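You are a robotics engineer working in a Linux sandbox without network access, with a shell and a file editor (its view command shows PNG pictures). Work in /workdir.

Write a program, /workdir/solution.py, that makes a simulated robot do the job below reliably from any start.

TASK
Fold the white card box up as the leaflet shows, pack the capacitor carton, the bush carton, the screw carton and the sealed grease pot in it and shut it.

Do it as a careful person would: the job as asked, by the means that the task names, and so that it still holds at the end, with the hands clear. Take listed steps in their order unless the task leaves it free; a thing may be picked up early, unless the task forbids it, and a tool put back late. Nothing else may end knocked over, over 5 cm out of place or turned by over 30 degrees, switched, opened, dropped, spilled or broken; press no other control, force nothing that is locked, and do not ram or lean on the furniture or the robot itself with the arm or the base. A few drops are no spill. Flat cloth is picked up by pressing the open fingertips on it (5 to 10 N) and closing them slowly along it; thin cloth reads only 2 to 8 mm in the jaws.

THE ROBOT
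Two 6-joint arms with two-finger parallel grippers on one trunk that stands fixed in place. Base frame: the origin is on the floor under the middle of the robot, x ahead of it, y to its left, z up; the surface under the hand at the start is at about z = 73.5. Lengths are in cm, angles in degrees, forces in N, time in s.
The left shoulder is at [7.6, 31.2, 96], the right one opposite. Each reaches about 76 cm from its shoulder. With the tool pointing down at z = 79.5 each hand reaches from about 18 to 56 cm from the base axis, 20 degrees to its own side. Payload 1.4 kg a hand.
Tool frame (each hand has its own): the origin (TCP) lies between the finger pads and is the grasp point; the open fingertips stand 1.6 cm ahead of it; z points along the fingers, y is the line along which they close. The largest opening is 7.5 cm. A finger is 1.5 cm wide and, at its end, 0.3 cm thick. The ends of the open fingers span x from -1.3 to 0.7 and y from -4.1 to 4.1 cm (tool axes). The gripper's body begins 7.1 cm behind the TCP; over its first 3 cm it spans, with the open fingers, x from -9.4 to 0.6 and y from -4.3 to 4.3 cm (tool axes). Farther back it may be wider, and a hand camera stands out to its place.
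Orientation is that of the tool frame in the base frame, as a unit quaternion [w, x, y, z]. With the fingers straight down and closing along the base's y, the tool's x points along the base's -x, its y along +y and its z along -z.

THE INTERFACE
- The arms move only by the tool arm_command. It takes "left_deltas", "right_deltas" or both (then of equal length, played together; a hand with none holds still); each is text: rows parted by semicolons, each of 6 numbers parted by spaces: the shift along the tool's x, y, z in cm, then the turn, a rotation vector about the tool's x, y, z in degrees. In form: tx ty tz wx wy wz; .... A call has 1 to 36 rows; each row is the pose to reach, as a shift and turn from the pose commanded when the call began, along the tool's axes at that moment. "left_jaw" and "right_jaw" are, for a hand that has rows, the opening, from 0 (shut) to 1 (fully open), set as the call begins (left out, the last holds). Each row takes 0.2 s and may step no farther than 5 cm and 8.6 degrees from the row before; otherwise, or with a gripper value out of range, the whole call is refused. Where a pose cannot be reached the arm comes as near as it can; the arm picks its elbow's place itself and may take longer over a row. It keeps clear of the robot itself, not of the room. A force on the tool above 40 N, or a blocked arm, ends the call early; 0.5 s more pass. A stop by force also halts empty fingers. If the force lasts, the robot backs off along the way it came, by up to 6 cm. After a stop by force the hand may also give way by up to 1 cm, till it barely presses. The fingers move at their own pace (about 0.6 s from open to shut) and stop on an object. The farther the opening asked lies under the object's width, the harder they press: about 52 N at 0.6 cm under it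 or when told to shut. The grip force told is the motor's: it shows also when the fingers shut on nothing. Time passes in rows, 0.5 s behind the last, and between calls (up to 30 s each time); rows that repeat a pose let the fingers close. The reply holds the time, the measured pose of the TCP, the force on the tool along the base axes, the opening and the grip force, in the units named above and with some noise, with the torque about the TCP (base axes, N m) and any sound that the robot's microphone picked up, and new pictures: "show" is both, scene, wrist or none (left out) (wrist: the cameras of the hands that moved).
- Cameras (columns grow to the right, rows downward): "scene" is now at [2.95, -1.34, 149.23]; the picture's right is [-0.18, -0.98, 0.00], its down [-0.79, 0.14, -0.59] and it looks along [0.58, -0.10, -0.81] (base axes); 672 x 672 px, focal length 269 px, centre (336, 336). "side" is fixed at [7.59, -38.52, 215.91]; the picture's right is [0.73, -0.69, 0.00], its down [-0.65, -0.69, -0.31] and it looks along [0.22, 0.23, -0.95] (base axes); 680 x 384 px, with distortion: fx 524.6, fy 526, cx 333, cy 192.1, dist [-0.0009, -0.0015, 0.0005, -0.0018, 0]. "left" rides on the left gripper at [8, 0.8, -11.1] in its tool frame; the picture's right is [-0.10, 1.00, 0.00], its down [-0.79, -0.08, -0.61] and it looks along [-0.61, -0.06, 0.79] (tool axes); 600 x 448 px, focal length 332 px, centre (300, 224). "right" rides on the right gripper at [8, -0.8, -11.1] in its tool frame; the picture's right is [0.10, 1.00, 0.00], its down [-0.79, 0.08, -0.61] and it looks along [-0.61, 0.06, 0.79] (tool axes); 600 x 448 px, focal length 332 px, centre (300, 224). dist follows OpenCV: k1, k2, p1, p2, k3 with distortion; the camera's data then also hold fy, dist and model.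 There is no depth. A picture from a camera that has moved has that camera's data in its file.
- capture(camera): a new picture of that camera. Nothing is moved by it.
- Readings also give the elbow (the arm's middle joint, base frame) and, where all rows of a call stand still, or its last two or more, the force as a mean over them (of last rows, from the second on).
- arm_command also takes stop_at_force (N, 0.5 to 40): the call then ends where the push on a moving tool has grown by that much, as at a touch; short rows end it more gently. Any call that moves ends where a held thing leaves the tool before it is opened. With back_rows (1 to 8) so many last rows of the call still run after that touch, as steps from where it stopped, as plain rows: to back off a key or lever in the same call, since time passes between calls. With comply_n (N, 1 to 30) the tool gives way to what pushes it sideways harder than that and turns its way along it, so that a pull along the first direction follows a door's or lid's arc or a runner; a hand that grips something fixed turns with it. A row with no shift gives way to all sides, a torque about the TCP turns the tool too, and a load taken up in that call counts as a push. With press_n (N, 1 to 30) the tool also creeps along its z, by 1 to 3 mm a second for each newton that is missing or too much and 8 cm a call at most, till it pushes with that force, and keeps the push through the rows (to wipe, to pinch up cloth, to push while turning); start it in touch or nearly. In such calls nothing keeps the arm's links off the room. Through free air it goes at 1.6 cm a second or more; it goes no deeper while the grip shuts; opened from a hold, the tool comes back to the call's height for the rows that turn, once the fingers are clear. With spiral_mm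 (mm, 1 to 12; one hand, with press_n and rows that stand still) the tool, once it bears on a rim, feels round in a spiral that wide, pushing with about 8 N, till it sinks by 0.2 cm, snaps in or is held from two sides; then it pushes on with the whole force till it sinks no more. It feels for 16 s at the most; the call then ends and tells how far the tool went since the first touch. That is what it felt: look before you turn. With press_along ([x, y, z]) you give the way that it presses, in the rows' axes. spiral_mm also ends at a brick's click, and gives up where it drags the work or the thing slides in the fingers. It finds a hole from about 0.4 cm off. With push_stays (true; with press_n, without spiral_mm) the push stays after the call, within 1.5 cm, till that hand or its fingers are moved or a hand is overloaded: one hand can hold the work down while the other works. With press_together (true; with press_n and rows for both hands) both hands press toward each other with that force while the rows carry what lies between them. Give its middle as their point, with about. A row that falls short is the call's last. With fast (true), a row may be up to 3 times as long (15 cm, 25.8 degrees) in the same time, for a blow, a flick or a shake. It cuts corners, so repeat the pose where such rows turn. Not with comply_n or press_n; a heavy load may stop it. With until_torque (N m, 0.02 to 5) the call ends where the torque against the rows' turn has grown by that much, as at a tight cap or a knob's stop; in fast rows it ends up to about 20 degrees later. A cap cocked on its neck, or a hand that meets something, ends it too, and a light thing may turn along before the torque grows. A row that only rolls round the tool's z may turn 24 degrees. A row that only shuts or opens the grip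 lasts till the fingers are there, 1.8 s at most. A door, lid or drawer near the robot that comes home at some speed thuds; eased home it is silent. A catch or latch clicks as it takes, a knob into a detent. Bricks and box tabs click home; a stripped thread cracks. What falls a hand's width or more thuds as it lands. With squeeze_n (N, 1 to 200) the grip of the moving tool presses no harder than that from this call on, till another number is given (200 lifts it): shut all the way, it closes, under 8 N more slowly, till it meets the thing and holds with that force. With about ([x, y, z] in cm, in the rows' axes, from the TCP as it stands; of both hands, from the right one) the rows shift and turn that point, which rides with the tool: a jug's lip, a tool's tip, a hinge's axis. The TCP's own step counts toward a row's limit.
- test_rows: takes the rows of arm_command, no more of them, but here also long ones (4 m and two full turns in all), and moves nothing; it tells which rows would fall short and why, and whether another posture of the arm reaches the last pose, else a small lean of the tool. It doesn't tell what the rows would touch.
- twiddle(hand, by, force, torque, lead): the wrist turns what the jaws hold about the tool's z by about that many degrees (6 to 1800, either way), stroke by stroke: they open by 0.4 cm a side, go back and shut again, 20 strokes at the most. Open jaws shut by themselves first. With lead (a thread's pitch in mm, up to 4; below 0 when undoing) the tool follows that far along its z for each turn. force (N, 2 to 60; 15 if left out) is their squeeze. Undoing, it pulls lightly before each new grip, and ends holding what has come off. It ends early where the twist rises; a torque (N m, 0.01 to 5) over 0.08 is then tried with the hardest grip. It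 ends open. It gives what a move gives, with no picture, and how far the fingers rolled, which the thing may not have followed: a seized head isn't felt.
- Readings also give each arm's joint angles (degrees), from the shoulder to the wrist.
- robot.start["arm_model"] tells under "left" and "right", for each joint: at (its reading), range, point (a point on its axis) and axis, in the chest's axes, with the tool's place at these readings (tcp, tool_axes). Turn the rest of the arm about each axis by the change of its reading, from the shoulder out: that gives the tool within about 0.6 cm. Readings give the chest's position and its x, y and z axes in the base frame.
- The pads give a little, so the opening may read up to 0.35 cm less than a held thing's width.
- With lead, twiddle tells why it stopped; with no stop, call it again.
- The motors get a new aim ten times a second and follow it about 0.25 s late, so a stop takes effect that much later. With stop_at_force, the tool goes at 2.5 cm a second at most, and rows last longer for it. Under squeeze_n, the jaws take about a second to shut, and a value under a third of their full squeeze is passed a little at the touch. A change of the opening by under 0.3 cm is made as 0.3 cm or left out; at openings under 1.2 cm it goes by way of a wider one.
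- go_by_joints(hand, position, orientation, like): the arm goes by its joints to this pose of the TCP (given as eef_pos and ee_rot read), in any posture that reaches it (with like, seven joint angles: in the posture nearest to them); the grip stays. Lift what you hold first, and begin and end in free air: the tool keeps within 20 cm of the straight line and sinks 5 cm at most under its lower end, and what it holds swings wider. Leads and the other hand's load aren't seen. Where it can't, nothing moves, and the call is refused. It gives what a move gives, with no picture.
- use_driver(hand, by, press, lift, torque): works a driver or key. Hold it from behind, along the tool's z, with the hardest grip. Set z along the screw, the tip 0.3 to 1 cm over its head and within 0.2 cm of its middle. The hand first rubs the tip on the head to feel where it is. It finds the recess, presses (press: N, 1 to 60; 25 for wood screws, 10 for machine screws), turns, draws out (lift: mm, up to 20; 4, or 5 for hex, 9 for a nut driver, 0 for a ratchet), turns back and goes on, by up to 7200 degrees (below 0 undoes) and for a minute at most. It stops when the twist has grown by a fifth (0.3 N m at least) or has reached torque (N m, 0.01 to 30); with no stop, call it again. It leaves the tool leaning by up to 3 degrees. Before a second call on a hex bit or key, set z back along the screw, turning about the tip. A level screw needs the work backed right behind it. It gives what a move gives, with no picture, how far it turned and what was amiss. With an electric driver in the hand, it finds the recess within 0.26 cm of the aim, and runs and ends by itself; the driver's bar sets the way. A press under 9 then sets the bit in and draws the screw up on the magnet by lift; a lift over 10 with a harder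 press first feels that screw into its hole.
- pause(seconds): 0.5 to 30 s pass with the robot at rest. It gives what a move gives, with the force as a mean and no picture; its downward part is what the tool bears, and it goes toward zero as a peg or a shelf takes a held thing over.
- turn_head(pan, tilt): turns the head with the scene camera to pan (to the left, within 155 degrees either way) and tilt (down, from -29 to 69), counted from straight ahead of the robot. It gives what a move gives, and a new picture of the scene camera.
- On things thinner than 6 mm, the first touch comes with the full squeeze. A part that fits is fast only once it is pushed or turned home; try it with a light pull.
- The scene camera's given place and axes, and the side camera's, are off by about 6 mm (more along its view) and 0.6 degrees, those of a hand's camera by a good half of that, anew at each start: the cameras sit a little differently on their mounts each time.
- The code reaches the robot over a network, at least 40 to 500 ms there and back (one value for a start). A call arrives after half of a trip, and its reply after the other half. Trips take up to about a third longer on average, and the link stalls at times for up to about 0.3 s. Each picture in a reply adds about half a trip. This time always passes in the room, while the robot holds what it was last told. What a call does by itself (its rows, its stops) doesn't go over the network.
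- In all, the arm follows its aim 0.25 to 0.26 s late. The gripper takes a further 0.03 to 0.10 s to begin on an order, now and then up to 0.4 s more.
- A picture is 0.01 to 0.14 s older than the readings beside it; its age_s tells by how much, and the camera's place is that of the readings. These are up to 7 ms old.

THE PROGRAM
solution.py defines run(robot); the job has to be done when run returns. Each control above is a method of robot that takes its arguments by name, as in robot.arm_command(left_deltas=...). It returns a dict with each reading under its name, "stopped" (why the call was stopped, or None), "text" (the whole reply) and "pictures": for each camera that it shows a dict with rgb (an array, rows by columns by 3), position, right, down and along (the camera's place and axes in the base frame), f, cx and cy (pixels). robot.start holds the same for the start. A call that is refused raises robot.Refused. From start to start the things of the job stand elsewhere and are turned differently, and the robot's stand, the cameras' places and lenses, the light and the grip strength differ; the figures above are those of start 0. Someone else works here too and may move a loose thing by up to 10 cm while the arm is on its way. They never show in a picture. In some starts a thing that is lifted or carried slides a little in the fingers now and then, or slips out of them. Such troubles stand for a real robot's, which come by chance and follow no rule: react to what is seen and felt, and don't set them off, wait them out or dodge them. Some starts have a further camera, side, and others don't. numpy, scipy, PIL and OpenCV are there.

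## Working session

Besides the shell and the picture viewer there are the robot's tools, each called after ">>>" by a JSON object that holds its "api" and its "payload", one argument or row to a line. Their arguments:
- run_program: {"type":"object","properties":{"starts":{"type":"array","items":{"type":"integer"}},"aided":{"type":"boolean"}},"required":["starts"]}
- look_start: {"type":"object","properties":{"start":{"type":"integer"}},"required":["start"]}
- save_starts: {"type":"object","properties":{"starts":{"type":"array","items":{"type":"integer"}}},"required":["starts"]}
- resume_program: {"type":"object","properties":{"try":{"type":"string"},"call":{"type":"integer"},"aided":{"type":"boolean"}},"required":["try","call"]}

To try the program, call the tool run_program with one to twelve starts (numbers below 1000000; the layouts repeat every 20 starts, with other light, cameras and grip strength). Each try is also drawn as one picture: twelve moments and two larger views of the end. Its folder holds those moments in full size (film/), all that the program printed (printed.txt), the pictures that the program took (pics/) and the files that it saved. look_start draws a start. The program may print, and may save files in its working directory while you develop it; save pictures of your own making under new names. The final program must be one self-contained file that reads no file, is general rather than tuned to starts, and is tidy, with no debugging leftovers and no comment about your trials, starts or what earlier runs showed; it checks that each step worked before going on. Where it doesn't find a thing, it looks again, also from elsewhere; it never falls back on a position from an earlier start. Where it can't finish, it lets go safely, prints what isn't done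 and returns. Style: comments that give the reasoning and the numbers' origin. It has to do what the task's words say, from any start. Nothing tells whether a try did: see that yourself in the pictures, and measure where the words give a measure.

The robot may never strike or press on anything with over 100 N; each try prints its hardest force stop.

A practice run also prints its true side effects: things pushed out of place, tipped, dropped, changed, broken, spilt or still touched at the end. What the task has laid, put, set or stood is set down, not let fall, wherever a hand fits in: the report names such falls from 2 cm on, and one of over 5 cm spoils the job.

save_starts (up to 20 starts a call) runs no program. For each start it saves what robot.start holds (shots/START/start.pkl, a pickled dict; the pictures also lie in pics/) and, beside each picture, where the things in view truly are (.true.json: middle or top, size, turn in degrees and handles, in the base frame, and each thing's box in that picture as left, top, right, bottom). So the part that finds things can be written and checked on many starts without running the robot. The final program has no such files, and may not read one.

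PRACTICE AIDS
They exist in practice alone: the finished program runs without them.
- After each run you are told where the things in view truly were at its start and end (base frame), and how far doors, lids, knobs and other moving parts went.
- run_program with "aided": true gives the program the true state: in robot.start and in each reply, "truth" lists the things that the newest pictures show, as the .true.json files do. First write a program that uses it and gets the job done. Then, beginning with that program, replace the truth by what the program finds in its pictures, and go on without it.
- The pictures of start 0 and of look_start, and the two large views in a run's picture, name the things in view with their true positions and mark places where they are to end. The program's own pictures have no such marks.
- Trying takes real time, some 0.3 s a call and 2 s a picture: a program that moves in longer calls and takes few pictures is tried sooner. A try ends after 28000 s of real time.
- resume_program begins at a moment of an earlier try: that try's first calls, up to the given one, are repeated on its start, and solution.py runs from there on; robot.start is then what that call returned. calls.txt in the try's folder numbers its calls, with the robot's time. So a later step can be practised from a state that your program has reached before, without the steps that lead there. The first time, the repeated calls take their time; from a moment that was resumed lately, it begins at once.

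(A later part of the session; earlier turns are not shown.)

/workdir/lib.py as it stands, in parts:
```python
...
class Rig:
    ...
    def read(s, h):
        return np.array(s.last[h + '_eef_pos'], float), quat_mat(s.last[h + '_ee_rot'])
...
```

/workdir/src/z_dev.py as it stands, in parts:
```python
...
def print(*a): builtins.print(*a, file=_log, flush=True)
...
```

View /workdir/tmp/check_final.png

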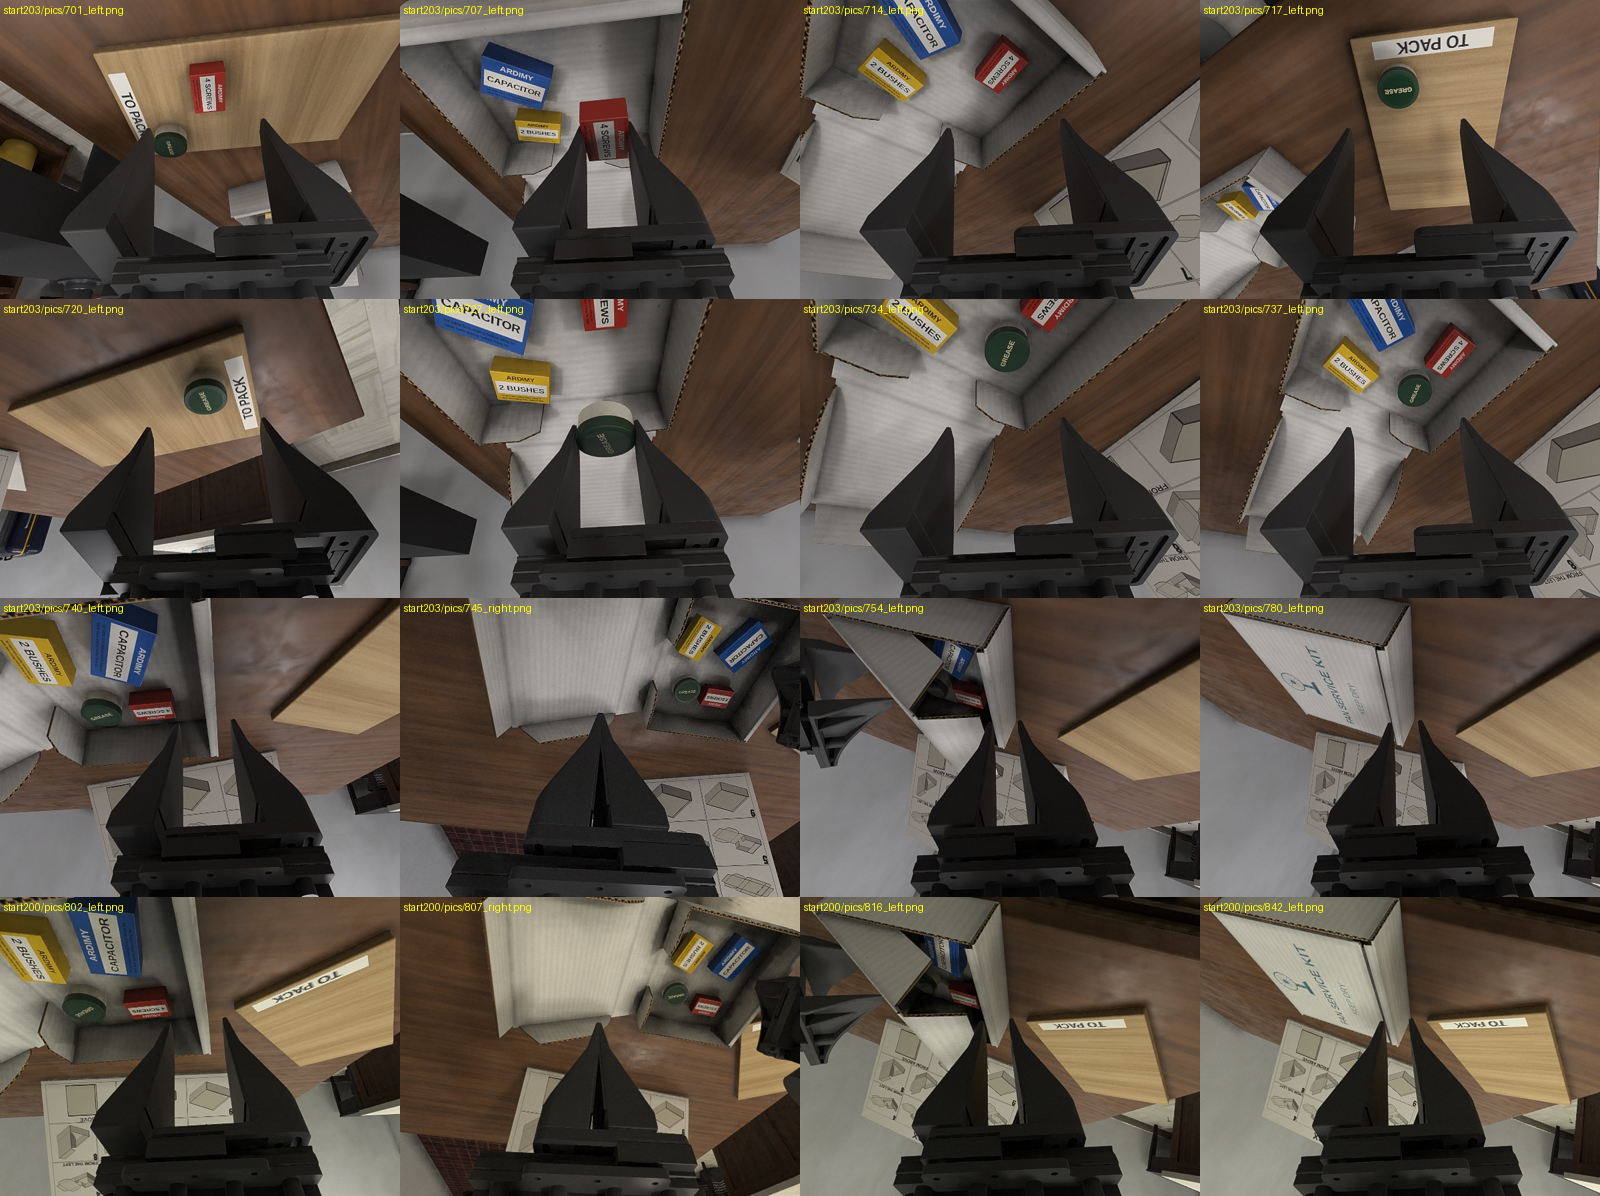

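>>> {"api": "run_program", "payload": {
  "starts": [212,213,214,215,216,217,218,219],
  "aided": false
}}

```text
start 212: the program ran to its end; ended at 1431 s after 733 calls; force stops 0; side effects: none; picture: runs/104_start212/film.png
truly, at the start (base frame, cm): white card box middle [25.9, -14.9, 73.6], turned 175.0 degrees; capacitor carton middle [33.6, 30.2, 75.8], turned -16.0 degrees; white card box inside top [25.9, -15.0, 73.8], turned 175.0 degrees; bush carton middle [38.7, 22.5, 75.7], turned -16.0 degrees; screw carton middle [30.6, 19.6, 75.6], turned -16.0 degrees; sealed grease pot middle [36.0, 12.9, 75.7], turned -16.0 degrees; white card box left front ear middle [38.7, -4.8, 73.6], turned to -0.0 degrees (shut 90.0, open 0.0); white card box front wall middle [26.9, -3.6, 73.6], turned to -0.0 degrees (shut 90.0, open 0.0); white card box left side middle [37.6, -16.0, 73.6], turned to -0.0 degrees (shut 90.0, open 0.0); white card box wall top middle [27.2, -0.6, 73.6], turned to -0.0 degrees (shut 90.0, open 0.0); white card box inner wall middle [27.5, 2.3, 73.6], turned to -0.0 degrees (shut 90.0, open 0.0); white card box right front ear middle [15.2, -2.6, 73.6], turned to -0.0 degrees (shut 90.0, open 0.0); white card box left back ear middle [36.6, -27.2, 73.6], turned to 0.0 degrees (shut 90.0, open 0.0); white card box back wall middle [24.8, -26.2, 73.6], turned to -0.0 degrees (shut 90.0, open 0.0); spares board middle [35.0, 22.0, 74.1], turned -16.0 degrees; white card box right side middle [14.1, -13.8, 73.6], turned to -0.0 degrees (shut 90.0, open 0.0)
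truly, at the end (base frame, cm): white card box middle [39.1, -7.4, 73.6], turned -177.0 degrees; capacitor carton middle [35.2, -5.1, 74.9], turned -27.0 degrees; white card box inside top [39.1, -7.6, 73.8], turned -177.0 degrees; bush carton middle [42.3, -10.0, 74.8], turned -157.0 degrees; screw carton middle [43.2, -4.4, 74.7], turned -87.0 degrees; sealed grease pot middle [34.8, -12.1, 74.9], turned 13.0 degrees; spares board middle [35.0, 22.0, 74.1], turned -16.0 degrees; white card box right back ear middle [33.2, -16.0, 76.3], turned to 89.4 degrees (shut 90.0, open 0.0); white card box back wall middle [39.5, -16.2, 76.3], turned to 87.6 degrees (shut 90.0, open 0.0); white card box left back ear middle [45.7, -15.5, 76.3], turned to 89.5 degrees (shut 90.0, open 0.0)
truly, parts that move: white card box left front ear turns from 90 (shut) to 0 (open) degrees: -0 at the start, -18.5 to 164 on the way, 89.6 at the end; white card box front wall turns from 90 (shut) to 0 (open) degrees: -0 at the start, -0.7 to 90.6 on the way, 89.6 at the end; white card box left side turns from 90 (shut) to 0 (open) degrees: -0 at the start, -0 to 144.7 on the way, 88.8 at the end; white card box wall top turns from 90 (shut) to 0 (open) degrees: -0 at the start, -0.1 to 81.4 on the way, 77.7 at the end; white card box inner wall turns from 90 (shut) to 0 (open) degrees: -0 at the start, -0 to 124.8 on the way, 101.3 at the end; white card box right front ear turns from 90 (shut) to 0 (open) degrees: -0 at the start, -10.7 to 163.8 on the way, 89.6 at the end; white card box left back ear turns from 90 (shut) to 0 (open) degrees: 0 at the start, -18.7 to 167.8 on the way, 89.5 at the end; white card box back wall turns from 90 (shut) to 0 (open) degrees: -0 at the start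, -0.3 to 90.5 on the way, 87.6 at the end
The box is folded, packed and shut.

start 213: the program ran to its end; ended at 1288 s after 691 calls; force stops 0; side effects: none; picture: runs/104_start213/film.png
truly, at the start (base frame, cm): white card box middle [33.8, -3.3, 73.6], turned -161.0 degrees; capacitor carton middle [43.5, 39.3, 75.8], turned -40.0 degrees; white card box inside top [33.9, -3.5, 73.8], turned -161.0 degrees; bush carton middle [45.1, 30.2, 75.7], turned -40.0 degrees; screw carton middle [36.5, 30.9, 75.6], turned -40.0 degrees; sealed grease pot middle [38.6, 22.5, 75.7], turned -40.0 degrees; white card box front wall middle [30.2, 7.4, 73.6], turned to -0.0 degrees (shut 90.0, open 0.0); white card box right front ear middle [19.1, 3.6, 73.6], turned to -0.0 degrees (shut 90.0, open 0.0); white card box wall top middle [29.3, 10.2, 73.6], turned to -0.0 degrees (shut 90.0, open 0.0); white card box inner wall middle [28.4, 13.0, 73.6], turned to -0.0 degrees (shut 90.0, open 0.0); white card box right side middle [22.6, -7.1, 73.6], turned to 0.0 degrees (shut 90.0, open 0.0); white card box left front ear middle [41.5, 11.1, 73.6], turned to -0.0 degrees (shut 90.0, open 0.0); white card box left side middle [45.0, 0.4, 73.6], turned to 0.0 degrees (shut 90.0, open 0.0); spares board middle [41.4, 31.3, 74.1], turned -40.0 degrees; white card box back wall middle [37.4, -14.1, 73.6], turned to -0.0 degrees (shut 90.0, open 0.0); white card box right back ear middle [26.2, -17.8, 73.6], turned to 0.0 degrees (shut 90.0, open 0.0)
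truly, at the end (base frame, cm): white card box middle [38.9, -8.5, 73.6], turned -178.0 degrees; capacitor carton middle [35.4, -6.3, 74.9], turned -28.0 degrees; white card box inside top [39.0, -8.7, 73.8], turned -178.0 degrees; bush carton middle [35.0, -12.9, 74.8], turned -13.0 degrees; screw carton middle [43.2, -5.7, 74.7], turned -88.0 degrees; sealed grease pot middle [42.3, -11.7, 74.9], turned -101.0 degrees; spares board middle [41.4, 31.3, 74.1], turned -40.0 degrees; white card box right back ear middle [33.0, -17.1, 76.3], turned to 89.5 degrees (shut 90.0, open 0.0); white card box back wall middle [39.2, -17.3, 76.3], turned to 87.8 degrees (shut 90.0, open 0.0); white card box left back ear middle [45.5, -16.6, 76.3], turned to 89.5 degrees (shut 90.0, open 0.0); white card box right lid wing middle [30.2, -9.2, 76.9], turned to 88.0 degrees (shut 90.0, open 0.0); white card box lid middle [39.0, -9.2, 78.9], turned to 92.3 degrees (shut 90.0, open 0.0)
truly, parts that move: white card box front wall turns from 90 (shut) to 0 (open) degrees: -0 at the start, -0.3 to 90.6 on the way, 89.6 at the end; white card box right front ear turns from 90 (shut) to 0 (open) degrees: -0 at the start, -17.9 to 168.2 on the way, 89.6 at the end; white card box wall top turns from 90 (shut) to 0 (open) degrees: -0 at the start, -1.3 to 80.5 on the way, 77 at the end; white card box inner wall turns from 90 (shut) to 0 (open) degrees: -0 at the start, -0 to 124.7 on the way, 102.1 at the end; white card box right side turns from 90 (shut) to 0 (open) degrees: 0 at the start, 0 to 144.7 on the way, 89.3 at the end; white card box left front ear turns from 90 (shut) to 0 (open) degrees: -0 at the start, -24.8 to 164.3 on the way, 89.6 at the end; white card box left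 side turns from 90 (shut) to 0 (open) degrees: 0 at the start, 0 to 147.3 on the way, 88.8 at the end; white card box back wall turns from 90 (shut) to 0 (open) degrees: -0 at the start, -1.2 to 90.5 on the way, 87.8 at the end
The box is folded, packed and shut.

start 214: the program ran to its end; ended at 1289 s after 704 calls; force stops 0; side effects: none; picture: runs/104_start214/film.png
truly, at the start (base frame, cm): white card box middle [29.9, -13.0, 73.6], turned 179.0 degrees; capacitor carton middle [37.5, 19.1, 75.8], turned 103.0 degrees; white card box inside top [29.9, -13.1, 73.8], turned 179.0 degrees; bush carton middle [41.8, 27.3, 75.7], turned 103.0 degrees; screw carton middle [48.2, 21.6, 75.6], turned 103.0 degrees; sealed grease pot middle [51.5, 29.6, 75.7], turned 103.0 degrees; spares board middle [44.0, 24.3, 74.1], turned 103.0 degrees; white card box front wall middle [30.1, -1.6, 73.6], turned to -0.0 degrees (shut 90.0, open 0.0); white card box wall top middle [30.1, 1.4, 73.6], turned to -0.0 degrees (shut 90.0, open 0.0); white card box inner wall middle [30.2, 4.3, 73.6], turned to -0.0 degrees (shut 90.0, open 0.0); white card box right front ear middle [18.3, -1.5, 73.6], turned to -0.0 degrees (shut 90.0, open 0.0); white card box right side middle [18.1, -12.8, 73.6], turned to -0.0 degrees (shut 90.0, open 0.0); white card box left front ear middle [41.9, -1.9, 73.6], turned to -0.0 degrees (shut 90.0, open 0.0); white card box left side middle [41.7, -13.1, 73.6], turned to 0.0 degrees (shut 90.0, open 0.0); white card box back wall middle [29.8, -24.3, 73.6], turned to -0.0 degrees (shut 90.0, open 0.0); white card box right back ear middle [18.0, -24.0, 73.6], turned to 0.0 degrees (shut 90.0, open 0.0)
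truly, at the end (base frame, cm): white card box middle [39.4, -8.6, 73.6], turned -177.0 degrees; capacitor carton middle [35.4, -6.4, 74.9], turned 153.0 degrees; white card box inside top [39.5, -8.8, 73.8], turned -177.0 degrees; bush carton middle [35.5, -13.0, 74.8], turned 167.0 degrees; screw carton middle [43.5, -5.5, 74.7], turned 92.0 degrees; sealed grease pot middle [42.9, -11.7, 74.9], turned 60.0 degrees; spares board middle [44.0, 24.3, 74.1], turned 103.0 degrees; white card box right back ear middle [33.6, -17.2, 76.3], turned to 89.7 degrees (shut 90.0, open 0.0); white card box back wall middle [39.8, -17.4, 76.3], turned to 87.6 degrees (shut 90.0, open 0.0); white card box left back ear middle [46.1, -16.7, 76.3], turned to 89.7 degrees (shut 90.0, open 0.0); white card box right lid wing middle [30.7, -9.4, 77.0], turned to 89.1 degrees (shut 90.0, open 0.0); white card box lid middle [39.5, -9.3, 79.0], turned to 91.8 degrees (shut 90.0, open 0.0)
truly, parts that move: white card box front wall turns from 90 (shut) to 0 (open) degrees: -0 at the start, -0.1 to 90.6 on the way, 89.6 at the end; white card box wall top turns from 90 (shut) to 0 (open) degrees: -0 at the start, -1.2 to 80.9 on the way, 77.2 at the end; white card box inner wall turns from 90 (shut) to 0 (open) degrees: -0 at the start, -0 to 124.7 on the way, 101.9 at the end; white card box right front ear turns from 90 (shut) to 0 (open) degrees: -0 at the start, -11.5 to 166.1 on the way, 89.6 at the end; white card box right side turns from 90 (shut) to 0 (open) degrees: -0 at the start, -0 to 142.2 on the way, 89.2 at the end; white card box left front ear turns from 90 (shut) to 0 (open) degrees: -0 at the start, -22.8 to 164.9 on the way, 89.6 at the end; white card box left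 side turns from 90 (shut) to 0 (open) degrees: 0 at the start, 0 to 146.5 on the way, 88.8 at the end; white card box back wall turns from 90 (shut) to 0 (open) degrees: -0 at the start, -0.4 to 90.5 on the way, 87.6 at the end
The box is folded, packed and shut.

start 215: the program ran to its end; ended at 1435 s after 788 calls; force stops 3, the hardest at 50 N; side effects: none; picture: runs/104_start215/film.png
truly, at the start (base frame, cm): white card box middle [49.1, -8.8, 73.6], turned -179.0 degrees; capacitor carton middle [37.7, 20.2, 75.8], turned 91.0 degrees; white card box inside top [49.1, -8.9, 73.8], turned -179.0 degrees; bush carton middle [43.6, 27.3, 75.7], turned 91.0 degrees; screw carton middle [48.7, 20.4, 75.6], turned 91.0 degrees; sealed grease pot middle [53.6, 27.5, 75.7], turned 91.0 degrees; spares board middle [45.1, 23.9, 74.1], turned 91.0 degrees; white card box right front ear middle [37.1, 2.3, 73.6], turned to -0.0 degrees (shut 90.0, open 0.0); white card box right side middle [37.3, -9.0, 73.6], turned to 0.0 degrees (shut 90.0, open 0.0); white card box right back ear middle [37.5, -20.2, 73.6], turned to 0.0 degrees (shut 90.0, open 0.0); white card box inner wall middle [48.8, 8.5, 73.6], turned to -0.0 degrees (shut 90.0, open 0.0); white card box wall top middle [48.8, 5.5, 73.6], turned to -0.0 degrees (shut 90.0, open 0.0); white card box front wall middle [48.9, 2.6, 73.6], turned to -0.0 degrees (shut 90.0, open 0.0); white card box back wall middle [49.3, -20.1, 73.6], turned to -0.0 degrees (shut 90.0, open 0.0); white card box right lid wing middle [38.7, -31.4, 73.6], turned to 0.0 degrees (shut 90.0, open 0.0); white card box left front ear middle [60.7, 2.7, 73.6], turned to -0.0 degrees (shut 90.0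, open 0.0)
truly, at the end (base frame, cm): white card box middle [39.2, -8.6, 73.6], turned -178.0 degrees; capacitor carton middle [35.5, -6.5, 74.9], turned 153.0 degrees; white card box inside top [39.2, -8.8, 73.8], turned -178.0 degrees; bush carton middle [35.4, -13.1, 74.8], turned 166.0 degrees; screw carton middle [43.3, -5.9, 74.7], turned 92.0 degrees; sealed grease pot middle [42.7, -11.8, 74.9], turned 79.0 degrees; spares board middle [45.1, 23.9, 74.1], turned 91.0 degrees; white card box right back ear middle [33.3, -17.2, 76.3], turned to 89.7 degrees (shut 90.0, open 0.0); white card box back wall middle [39.6, -17.4, 76.3], turned to 87.7 degrees (shut 90.0, open 0.0); white card box left back ear middle [45.8, -16.7, 76.3], turned to 89.8 degrees (shut 90.0, open 0.0); white card box right lid wing middle [30.5, -9.4, 76.8], turned to 89.0 degrees (shut 90.0, open 0.0)
truly, parts that move: white card box right front ear turns from 90 (shut) to 0 (open) degrees: -0 at the start, -11.1 to 165 on the way, 89.6 at the end; white card box right side turns from 90 (shut) to 0 (open) degrees: 0 at the start, 0 to 140.1 on the way, 89.4 at the end; white card box right back ear turns from 90 (shut) to 0 (open) degrees: 0 at the start, -11.1 to 166.5 on the way, 89.7 at the end; white card box inner wall turns from 90 (shut) to 0 (open) degrees: -0 at the start, -0 to 124.6 on the way, 102.2 at the end; white card box wall top turns from 90 (shut) to 0 (open) degrees: -0 at the start, -0.1 to 80.3 on the way, 76.8 at the end; white card box front wall turns from 90 (shut) to 0 (open) degrees: -0 at the start, -0.1 to 90.6 on the way, 89.6 at the end; white card box back wall turns from 90 (shut) to 0 (open) degrees: -0 at the start, -0.6 to 90.5 on the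 way, 87.7 at the end; white card box right lid wing turns from 90 (shut) to 0 (open) degrees: 0 at the start, 0 to 159 on the way, 89 at the end
The box is folded, packed and shut.

start 216: the program ran to its end; ended at 1606 s after 742 calls; force stops 0; side effects: none; picture: runs/104_start216/film.png
truly, at the start (base frame, cm): white card box middle [44.9, -8.2, 73.6], turned 177.0 degrees; capacitor carton middle [42.2, 22.9, 75.8], turned 99.0 degrees; white card box inside top [44.9, -8.3, 73.8], turned 177.0 degrees; bush carton middle [47.1, 30.7, 75.7], turned 99.0 degrees; screw carton middle [53.1, 24.5, 75.6], turned 99.0 degrees; sealed grease pot middle [57.0, 32.1, 75.7], turned 99.0 degrees; white card box right side middle [33.1, -7.5, 73.6], turned to 0.0 degrees (shut 90.0, open 0.0); white card box right front ear middle [33.8, 3.8, 73.6], turned to -0.0 degrees (shut 90.0, open 0.0); white card box right back ear middle [32.5, -18.7, 73.6], turned to 0.0 degrees (shut 90.0, open 0.0); white card box front wall middle [45.6, 3.1, 73.6], turned to -0.0 degrees (shut 90.0, open 0.0); white card box wall top middle [45.7, 6.1, 73.6], turned to -0.0 degrees (shut 90.0, open 0.0); white card box back wall middle [44.3, -19.5, 73.6], turned to -0.0 degrees (shut 90.0, open 0.0); white card box inner wall middle [45.9, 9.1, 73.6], turned to -0.0 degrees (shut 90.0, open 0.0); white card box right lid wing middle [32.9, -30.0, 73.6], turned to 0.0 degrees (shut 90.0, open 0.0); spares board middle [49.1, 27.4, 74.1], turned 99.0 degrees; white card box left side middle [56.7, -8.9, 73.6], turned to 0.0 degrees (shut 90.0, open 0.0)
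truly, at the end (base frame, cm): white card box middle [39.2, -8.6, 73.6], turned -177.0 degrees; capacitor carton middle [35.5, -6.4, 74.9], turned 153.0 degrees; white card box inside top [39.2, -8.8, 73.8], turned -177.0 degrees; bush carton middle [35.5, -13.1, 74.8], turned 167.0 degrees; screw carton middle [43.1, -5.9, 74.7], turned 92.0 degrees; sealed grease pot middle [43.0, -12.0, 74.9], turned 62.0 degrees; white card box right back ear middle [33.4, -17.2, 76.3], turned to 89.6 degrees (shut 90.0, open 0.0); spares board middle [49.1, 27.4, 74.1], turned 99.0 degrees; white card box back wall middle [39.7, -17.4, 76.3], turned to 87.6 degrees (shut 90.0, open 0.0); white card box left back ear middle [45.9, -16.6, 76.3], turned to 89.6 degrees (shut 90.0, open 0.0); white card box right lid wing middle [30.5, -9.4, 77.0], turned to 89.8 degrees (shut 90.0, open 0.0); white card box lid middle [39.3, -9.3, 79.0], turned to 91.7 degrees (shut 90.0, open 0.0)
truly, parts that move: white card box right side turns from 90 (shut) to 0 (open) degrees: 0 at the start, 0 to 145.6 on the way, 89.2 at the end; white card box right front ear turns from 90 (shut) to 0 (open) degrees: -0 at the start, -20.3 to 165 on the way, 89.6 at the end; white card box right back ear turns from 90 (shut) to 0 (open) degrees: 0 at the start, -20.5 to 167.1 on the way, 89.6 at the end; white card box front wall turns from 90 (shut) to 0 (open) degrees: -0 at the start, -0.1 to 90.6 on the way, 89.6 at the end; white card box wall top turns from 90 (shut) to 0 (open) degrees: -0 at the start, -0.1 to 81.8 on the way, 78.1 at the end; white card box back wall turns from 90 (shut) to 0 (open) degrees: -0 at the start, -1.1 to 90.5 on the way, 87.6 at the end; white card box inner wall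 turns from 90 (shut) to 0 (open) degrees: -0 at the start, -0 to 125.1 on the way, 101 at the end; white card box right lid wing turns from 90 (shut) to 0 (open) degrees: 0 at the start, 0 to 157.3 on the way, 89.8 at the end
The box is folded, packed and shut.

start 217: the program ran to its end; ended at 1284 s after 698 calls; force stops 1, the hardest at 40 N; side effects: none; picture: runs/104_start217/film.png
truly, at the start (base frame, cm): white card box middle [33.2, -7.6, 73.6], turned 175.0 degrees; capacitor carton middle [36.4, 35.3, 75.8], turned 11.0 degrees; white card box inside top [33.2, -7.7, 73.8], turned 175.0 degrees; bush carton middle [44.5, 30.8, 75.7], turned 11.0 degrees; screw carton middle [38.6, 24.5, 75.6], turned 11.0 degrees; sealed grease pot middle [46.4, 21.0, 75.7], turned 11.0 degrees; white card box right front ear middle [22.5, 4.7, 73.6], turned to -0.0 degrees (shut 90.0, open 0.0); white card box front wall middle [34.3, 3.7, 73.6], turned to -0.0 degrees (shut 90.0, open 0.0); white card box wall top middle [34.6, 6.7, 73.6], turned to -0.0 degrees (shut 90.0, open 0.0); white card box right side middle [21.5, -6.5, 73.6], turned to 0.0 degrees (shut 90.0, open 0.0); white card box inner wall middle [34.8, 9.6, 73.6], turned to -0.0 degrees (shut 90.0, open 0.0); white card box left front ear middle [46.0, 2.5, 73.6], turned to -0.0 degrees (shut 90.0, open 0.0); spares board middle [41.3, 28.6, 74.1], turned 11.0 degrees; white card box left side middle [45.0, -8.7, 73.6], turned to 0.0 degrees (shut 90.0, open 0.0); white card box right back ear middle [20.4, -17.7, 73.6], turned to 0.0 degrees (shut 90.0, open 0.0); white card box back wall middle [32.2, -18.8, 73.6], turned to -0.0 degrees (shut 90.0, open 0.0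)
truly, at the end (base frame, cm): white card box middle [39.6, -9.7, 73.6], turned -175.0 degrees; capacitor carton middle [35.7, -7.9, 74.9], turned -24.0 degrees; white card box inside top [39.6, -9.9, 73.8], turned -175.0 degrees; bush carton middle [35.9, -14.5, 74.8], turned -11.0 degrees; screw carton middle [43.5, -6.6, 74.7], turned -86.0 degrees; sealed grease pot middle [43.1, -13.0, 74.9], turned 27.0 degrees; spares board middle [41.3, 28.6, 74.1], turned 11.0 degrees; white card box right back ear middle [34.1, -18.6, 76.3], turned to 89.5 degrees (shut 90.0, open 0.0); white card box back wall middle [40.4, -18.5, 76.3], turned to 87.6 degrees (shut 90.0, open 0.0); white card box left back ear middle [46.6, -17.5, 76.3], turned to 89.7 degrees (shut 90.0, open 0.0); white card box right lid wing middle [30.9, -10.9, 77.0], turned to 89.6 degrees (shut 90.0, open 0.0); white card box right side middle [30.4, -10.6, 76.3], turned to 89.2 degrees (shut 90.0, open 0.0); white card box lid middle [39.7, -10.5, 79.0], turned to 91.7 degrees (shut 90.0, open 0.0)
truly, parts that move: white card box right front ear turns from 90 (shut) to 0 (open) degrees: -0 at the start, -14.7 to 164.1 on the way, 89.6 at the end; white card box front wall turns from 90 (shut) to 0 (open) degrees: -0 at the start, -0.1 to 90.6 on the way, 89.6 at the end; white card box wall top turns from 90 (shut) to 0 (open) degrees: -0 at the start, -1.3 to 80.1 on the way, 76.4 at the end; white card box right side turns from 90 (shut) to 0 (open) degrees: 0 at the start, 0 to 143.5 on the way, 89.2 at the end; white card box inner wall turns from 90 (shut) to 0 (open) degrees: -0 at the start, -0 to 124.9 on the way, 102.6 at the end; white card box left front ear turns from 90 (shut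) to 0 (open) degrees: -0 at the start, -24.1 to 164.4 on the way, 89.6 at the end; white card box left side turns from 90 (shut) to 0 (open) degrees: 0 at the start, 0 to 147.1 on the way, 88.8 at the end; white card box right back ear turns from 90 (shut) to 0 (open) degrees: 0 at the start, -14.9 to 166.2 on the way, 89.5 at the end
Trouble with the ears: the hand was held up at the far front ear
The box is folded, packed and shut.

start 218: the program ran to its end; ended at 1364 s after 745 calls; force stops 1, the hardest at 40 N; side effects: none; picture: runs/104_start218/film.png
truly, at the start (base frame, cm): white card box middle [48.2, -23.5, 73.6], turned -142.0 degrees; capacitor carton middle [56.1, 23.3, 75.8], turned 1.0 degrees; white card box inside top [48.3, -23.6, 73.8], turned -142.0 degrees; bush carton middle [63.2, 17.4, 75.7], turned 1.0 degrees; screw carton middle [56.2, 12.3, 75.6], turned 1.0 degrees; sealed grease pot middle [63.3, 7.4, 75.7], turned 1.0 degrees; white card box wall top middle [39.4, -12.2, 73.6], turned to -0.0 degrees (shut 90.0, open 0.0); white card box front wall middle [41.3, -14.6, 73.6], turned to -0.0 degrees (shut 90.0, open 0.0); white card box right front ear middle [32.0, -21.9, 73.6], turned to -0.0 degrees (shut 90.0, open 0.0); white card box inner wall middle [37.6, -9.9, 73.6], turned to -0.0 degrees (shut 90.0, open 0.0); white card box right side middle [38.9, -30.8, 73.6], turned to 0.0 degrees (shut 90.0, open 0.0); white card box left front ear middle [50.6, -7.4, 73.6], turned to -0.0 degrees (shut 90.0, open 0.0); white card box left side middle [57.5, -16.2, 73.6], turned to 0.0 degrees (shut 90.0, open 0.0); white card box back wall middle [55.2, -32.4, 73.6], turned to -0.0 degrees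 (shut 90.0, open 0.0); white card box right back ear middle [45.8, -39.6, 73.6], turned to 0.0 degrees (shut 90.0, open 0.0); white card box left back ear middle [64.4, -25.1, 73.6], turned to 0.0 degrees (shut 90.0, open 0.0)
truly, at the end (base frame, cm): white card box middle [41.7, -6.5, 73.6], turned -178.0 degrees; capacitor carton middle [37.9, -3.9, 74.9], turned -28.0 degrees; white card box inside top [41.7, -6.7, 73.8], turned -178.0 degrees; bush carton middle [38.0, -10.7, 74.8], turned -88.0 degrees; screw carton middle [45.7, -3.6, 74.7], turned -88.0 degrees; sealed grease pot middle [45.2, -10.2, 74.9], turned -44.0 degrees; white card box back wall middle [41.9, -15.3, 76.3], turned to 87.6 degrees (shut 90.0, open 0.0); white card box left back ear middle [48.1, -14.7, 76.3], turned to 89.5 degrees (shut 90.0, open 0.0)
truly, parts that move: white card box wall top turns from 90 (shut) to 0 (open) degrees: -0 at the start, -0.2 to 82.1 on the way, 78.5 at the end; white card box front wall turns from 90 (shut) to 0 (open) degrees: -0 at the start, -0.1 to 90.6 on the way, 89.6 at the end; white card box right front ear turns from 90 (shut) to 0 (open) degrees: -0 at the start, -16.6 to 169.7 on the way, 89.6 at the end; white card box inner wall turns from 90 (shut) to 0 (open) degrees: -0 at the start, -0 to 124.7 on the way, 100.6 at the end; white card box right side turns from 90 (shut) to 0 (open) degrees: 0 at the start, 0 to 144 on the way, 89.3 at the end; white card box left front ear turns from 90 (shut) to 0 (open) degrees: -0 at the start, -22.5 to 165.2 on the way, 89.6 at the end; white card box left side turns from 90 (shut) to 0 (open) degrees: 0 at the start, 0 to 146.5 on the way, 89.4 at the end; white card box back wall turns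 from 90 (shut) to 0 (open) degrees: -0 at the start, -0.8 to 90.5 on the way, 87.6 at the end
The box is folded, packed and shut.

start 219: the program ran to its end; ended at 1428 s after 773 calls; force stops 1, the hardest at 42 N; side effects: none; picture: runs/104_start219/film.png
truly, at the start (base frame, cm): white card box middle [50.0, -22.2, 73.6], turned -178.0 degrees; capacitor carton middle [59.8, 15.7, 75.8], turned -100.0 degrees; white card box inside top [50.0, -22.4, 73.8], turned -178.0 degrees; bush carton middle [52.6, 9.9, 75.7], turned -100.0 degrees; screw carton middle [49.0, 17.7, 75.6], turned -100.0 degrees; sealed grease pot middle [42.8, 11.7, 75.7], turned -100.0 degrees; white card box right side middle [38.2, -22.6, 73.6], turned to 0.0 degrees (shut 90.0, open 0.0); white card box right front ear middle [37.8, -11.4, 73.6], turned to -0.0 degrees (shut 90.0, open 0.0); spares board middle [51.8, 13.6, 74.1], turned -100.0 degrees; white card box front wall middle [49.6, -10.9, 73.6], turned to -0.0 degrees (shut 90.0, open 0.0); white card box right back ear middle [38.6, -33.9, 73.6], turned to 0.0 degrees (shut 90.0, open 0.0); white card box wall top middle [49.5, -7.9, 73.6], turned to -0.0 degrees (shut 90.0, open 0.0); white card box inner wall middle [49.4, -5.0, 73.6], turned to -0.0 degrees (shut 90.0, open 0.0); white card box back wall middle [50.4, -33.6, 73.6], turned to -0.0 degrees (shut 90.0, open 0.0); white card box left side middle [61.8, -21.8, 73.6], turned to 0.0 degrees (shut 90.0, open 0.0); white card box left front ear middle [61.4, -10.6, 73.6], turned to -0.0 degrees (shut 90.0, open 0.0)
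truly, at the end (base frame, cm): white card box middle [39.9, -8.2, 73.6], turned -178.0 degrees; capacitor carton middle [35.9, -5.9, 74.9], turned -72.0 degrees; bush carton middle [35.8, -12.5, 74.8], turned -87.0 degrees; screw carton middle [44.1, -5.4, 74.7], turned -87.0 degrees; sealed grease pot middle [43.2, -11.6, 74.9], turned -75.0 degrees; white card box right back ear middle [34.0, -16.8, 76.3], turned to 89.6 degrees (shut 90.0, open 0.0); white card box back wall middle [40.3, -17.0, 76.3], turned to 87.6 degrees (shut 90.0, open 0.0); white card box left back ear middle [46.5, -16.3, 76.3], turned to 89.7 degrees (shut 90.0, open 0.0); white card box right lid wing middle [31.2, -8.9, 76.9], turned to 87.9 degrees (shut 90.0, open 0.0)
truly, parts that move: white card box right side turns from 90 (shut) to 0 (open) degrees: 0 at the start, -0.1 to 141.6 on the way, 89.3 at the end; white card box right front ear turns from 90 (shut) to 0 (open) degrees: -0 at the start, -9.6 to 167.2 on the way, 89.6 at the end; white card box front wall turns from 90 (shut) to 0 (open) degrees: -0 at the start, -0.8 to 91.1 on the way, 89.6 at the end; white card box right back ear turns from 90 (shut) to 0 (open) degrees: 0 at the start, -9.8 to 171.4 on the way, 89.6 at the end; white card box wall top turns from 90 (shut) to 0 (open) degrees: -0 at the start, -1.1 to 81.5 on the way, 77.9 at the end; white card box inner wall turns from 90 (shut) to 0 (open) degrees: -0 at the start, -0 to 124.9 on the way, 101.2 at the end; white card box back wall turns from 90 (shut) to 0 (open) degrees: -0 at the start, -0.7 to 90.5 on the way, 87.6 at the end; white card box left side turns from 90 (shut) to 0 (open) degrees: 0 at the start, 0 to 147.8 on the way, 88.9 at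 the end
The box is folded, packed and shut.
```

```bash
cd /workdir; python3 - <<'E'
from PIL import Image, ImageDraw
import glob
ds=sorted(glob.glob('runs/103_start*'))+sorted(glob.glob('runs/104_start*'))
W=Image.new('RGB',(5*380,4*284))
for i,d in enumerate(ds):
    p=sorted(glob.glob(d+'/pics/*.png'))[-1]
    im=Image.open(p).convert('RGB').resize((380,284))
    ImageDraw.Draw(im).text((4,270),p[9:],fill=(255,255,0))
    W.paste(im,((i%5)*380,(i//5)*284))
W.save('tmp/check_final20.png')
W=Image.new('RGB',(5*380,4*284))
for i,d in enumerate(ds):
    p=sorted(glob.glob(d+'/film/*.png'))[-1]
    im=Image.open(p).convert('RGB')
    w,h=im.size
    im=im.crop((int(w*.2),int(h*.3),int(w*.8),int(h*.3)+int(w*.6*284/380))).resize((380,284),Image.LANCZOS)
    ImageDraw.Draw(im).text((4,270),p[9:],fill=(255,255,0))
    W.paste(im,((i%5)*380,(i//5)*284))
W.save('tmp/check_final20b.png')
E
grep -H -v "^The box is folded" runs/103_start*/printed.txt runs/104_start*/printed.txt; cmp solution.py runs/104_start219/solution.py && echo same
```

```text
runs/104_start217/printed.txt:Trouble with the ears: the hand was held up at the far front ear
same
```

View /workdir/tmp/check_final20.png

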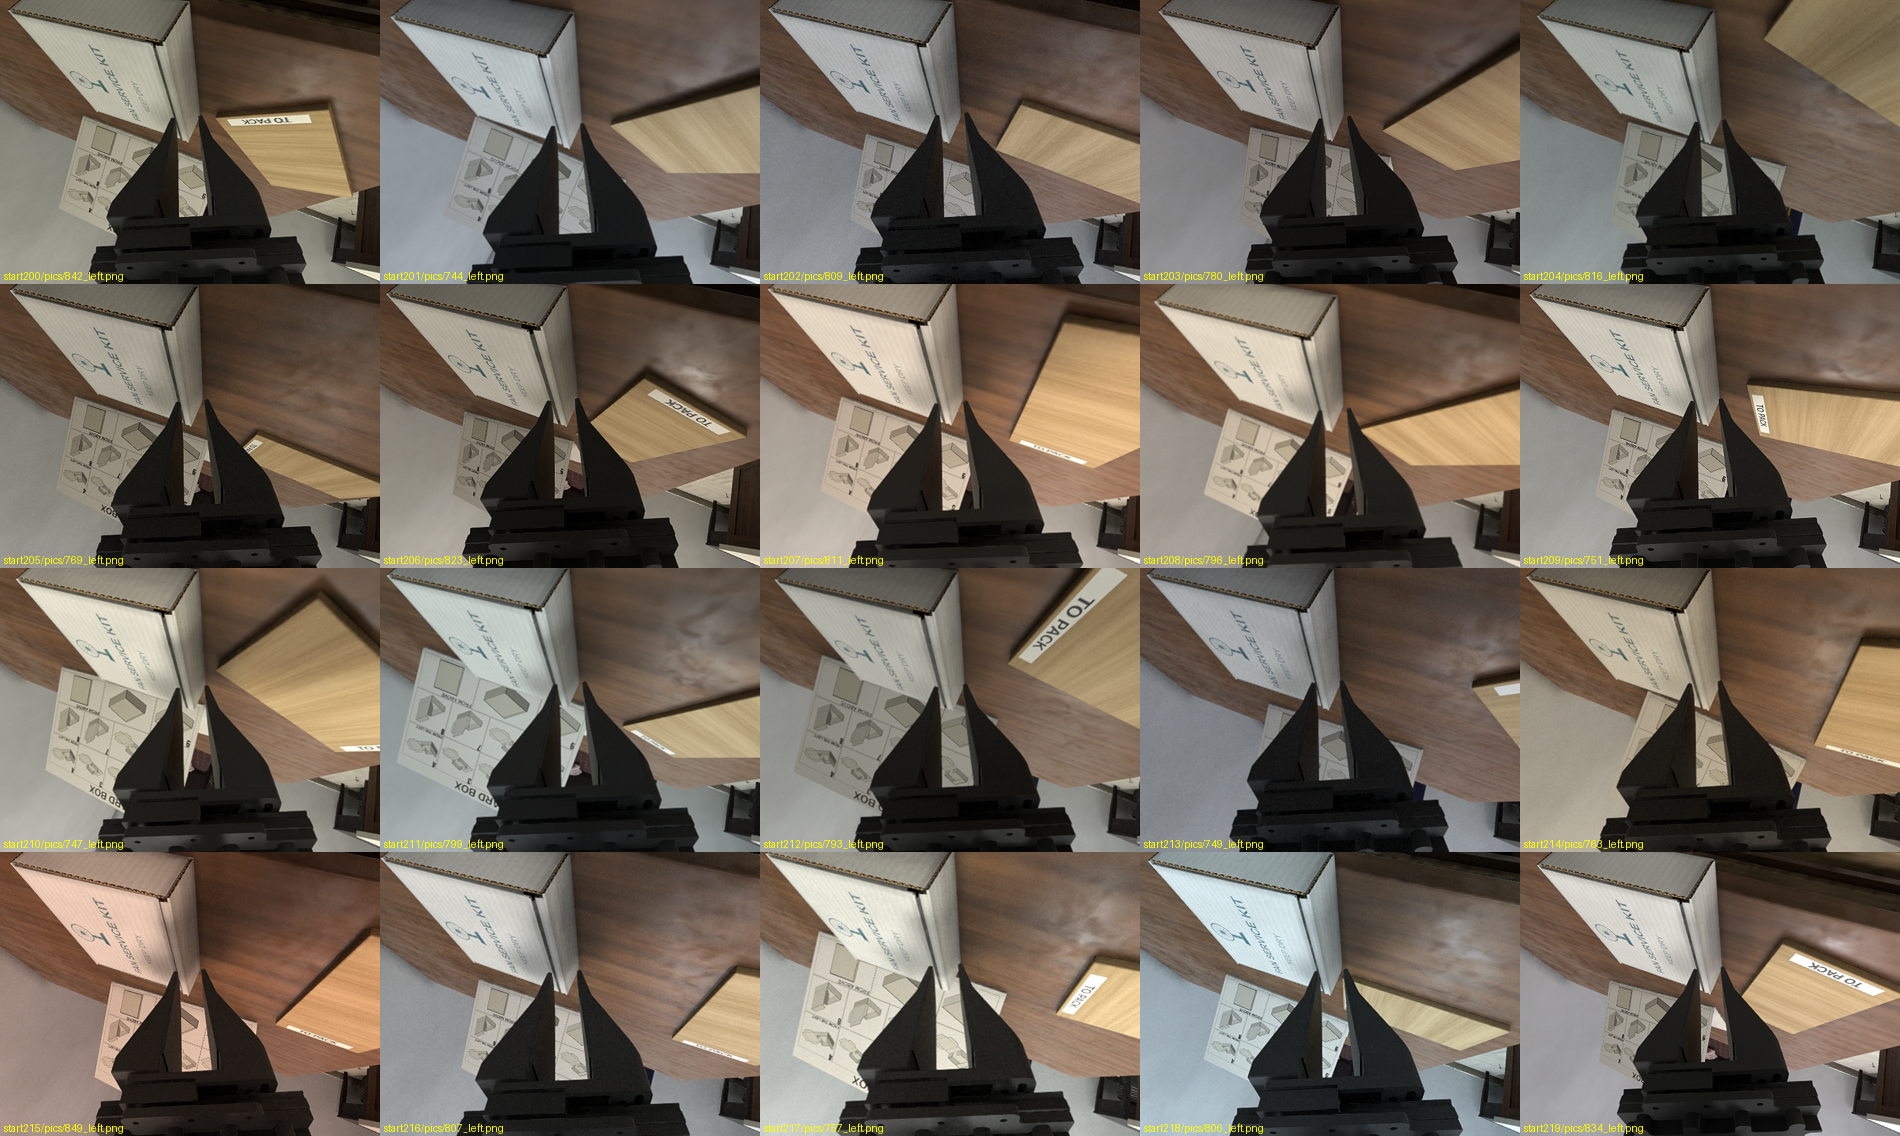

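View /workdir/tmp/check_final20b.png

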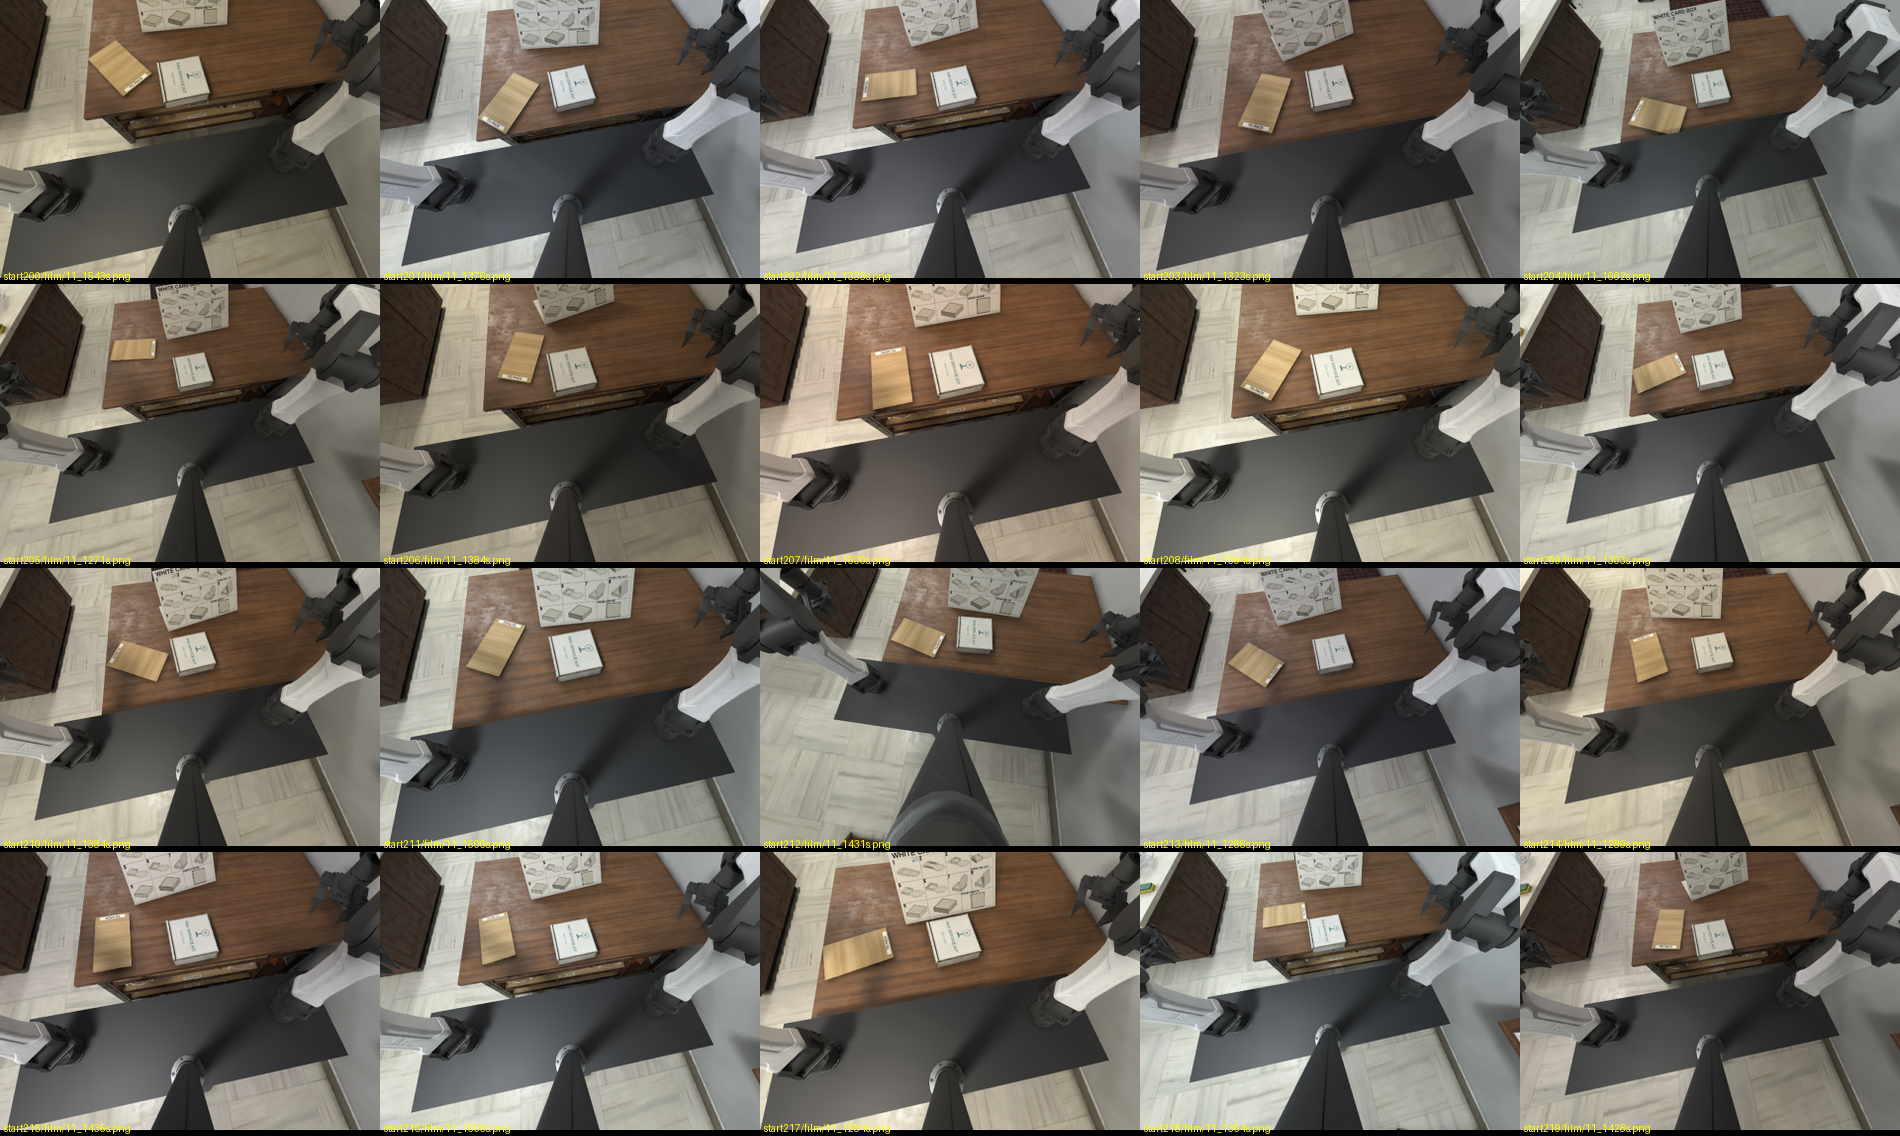

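```bash
cd /workdir; grep -n -i -E "truth|open\(|imwrite|imread|pickle|np\.load|\.save\(|debug|trial|#D|start [0-9]|run [0-9]" solution.py | head; python3 -m pyflakes solution.py 2>&1 | head; python3 -c "import ast;ast.parse(open('/workdir/solution.py').read());print('parses')"; grep -n "print(" solution.py
```

```text
1863:def sprung_open(cell, reason):
1883:        sprung_open(cell, 'the wings have not gone into the box')
1932:        sprung_open(cell, 'the lid has sprung open')
python3.13: No module named pyflakes
parses
1978:            print(trouble)
1991:                print('Trouble with %s: %s' % (name, trouble))
1995:            print('Not done:', ', '.join(name for name, _ in STEPS[done:]))
1998:    print('The box is folded, packed and shut.')
```

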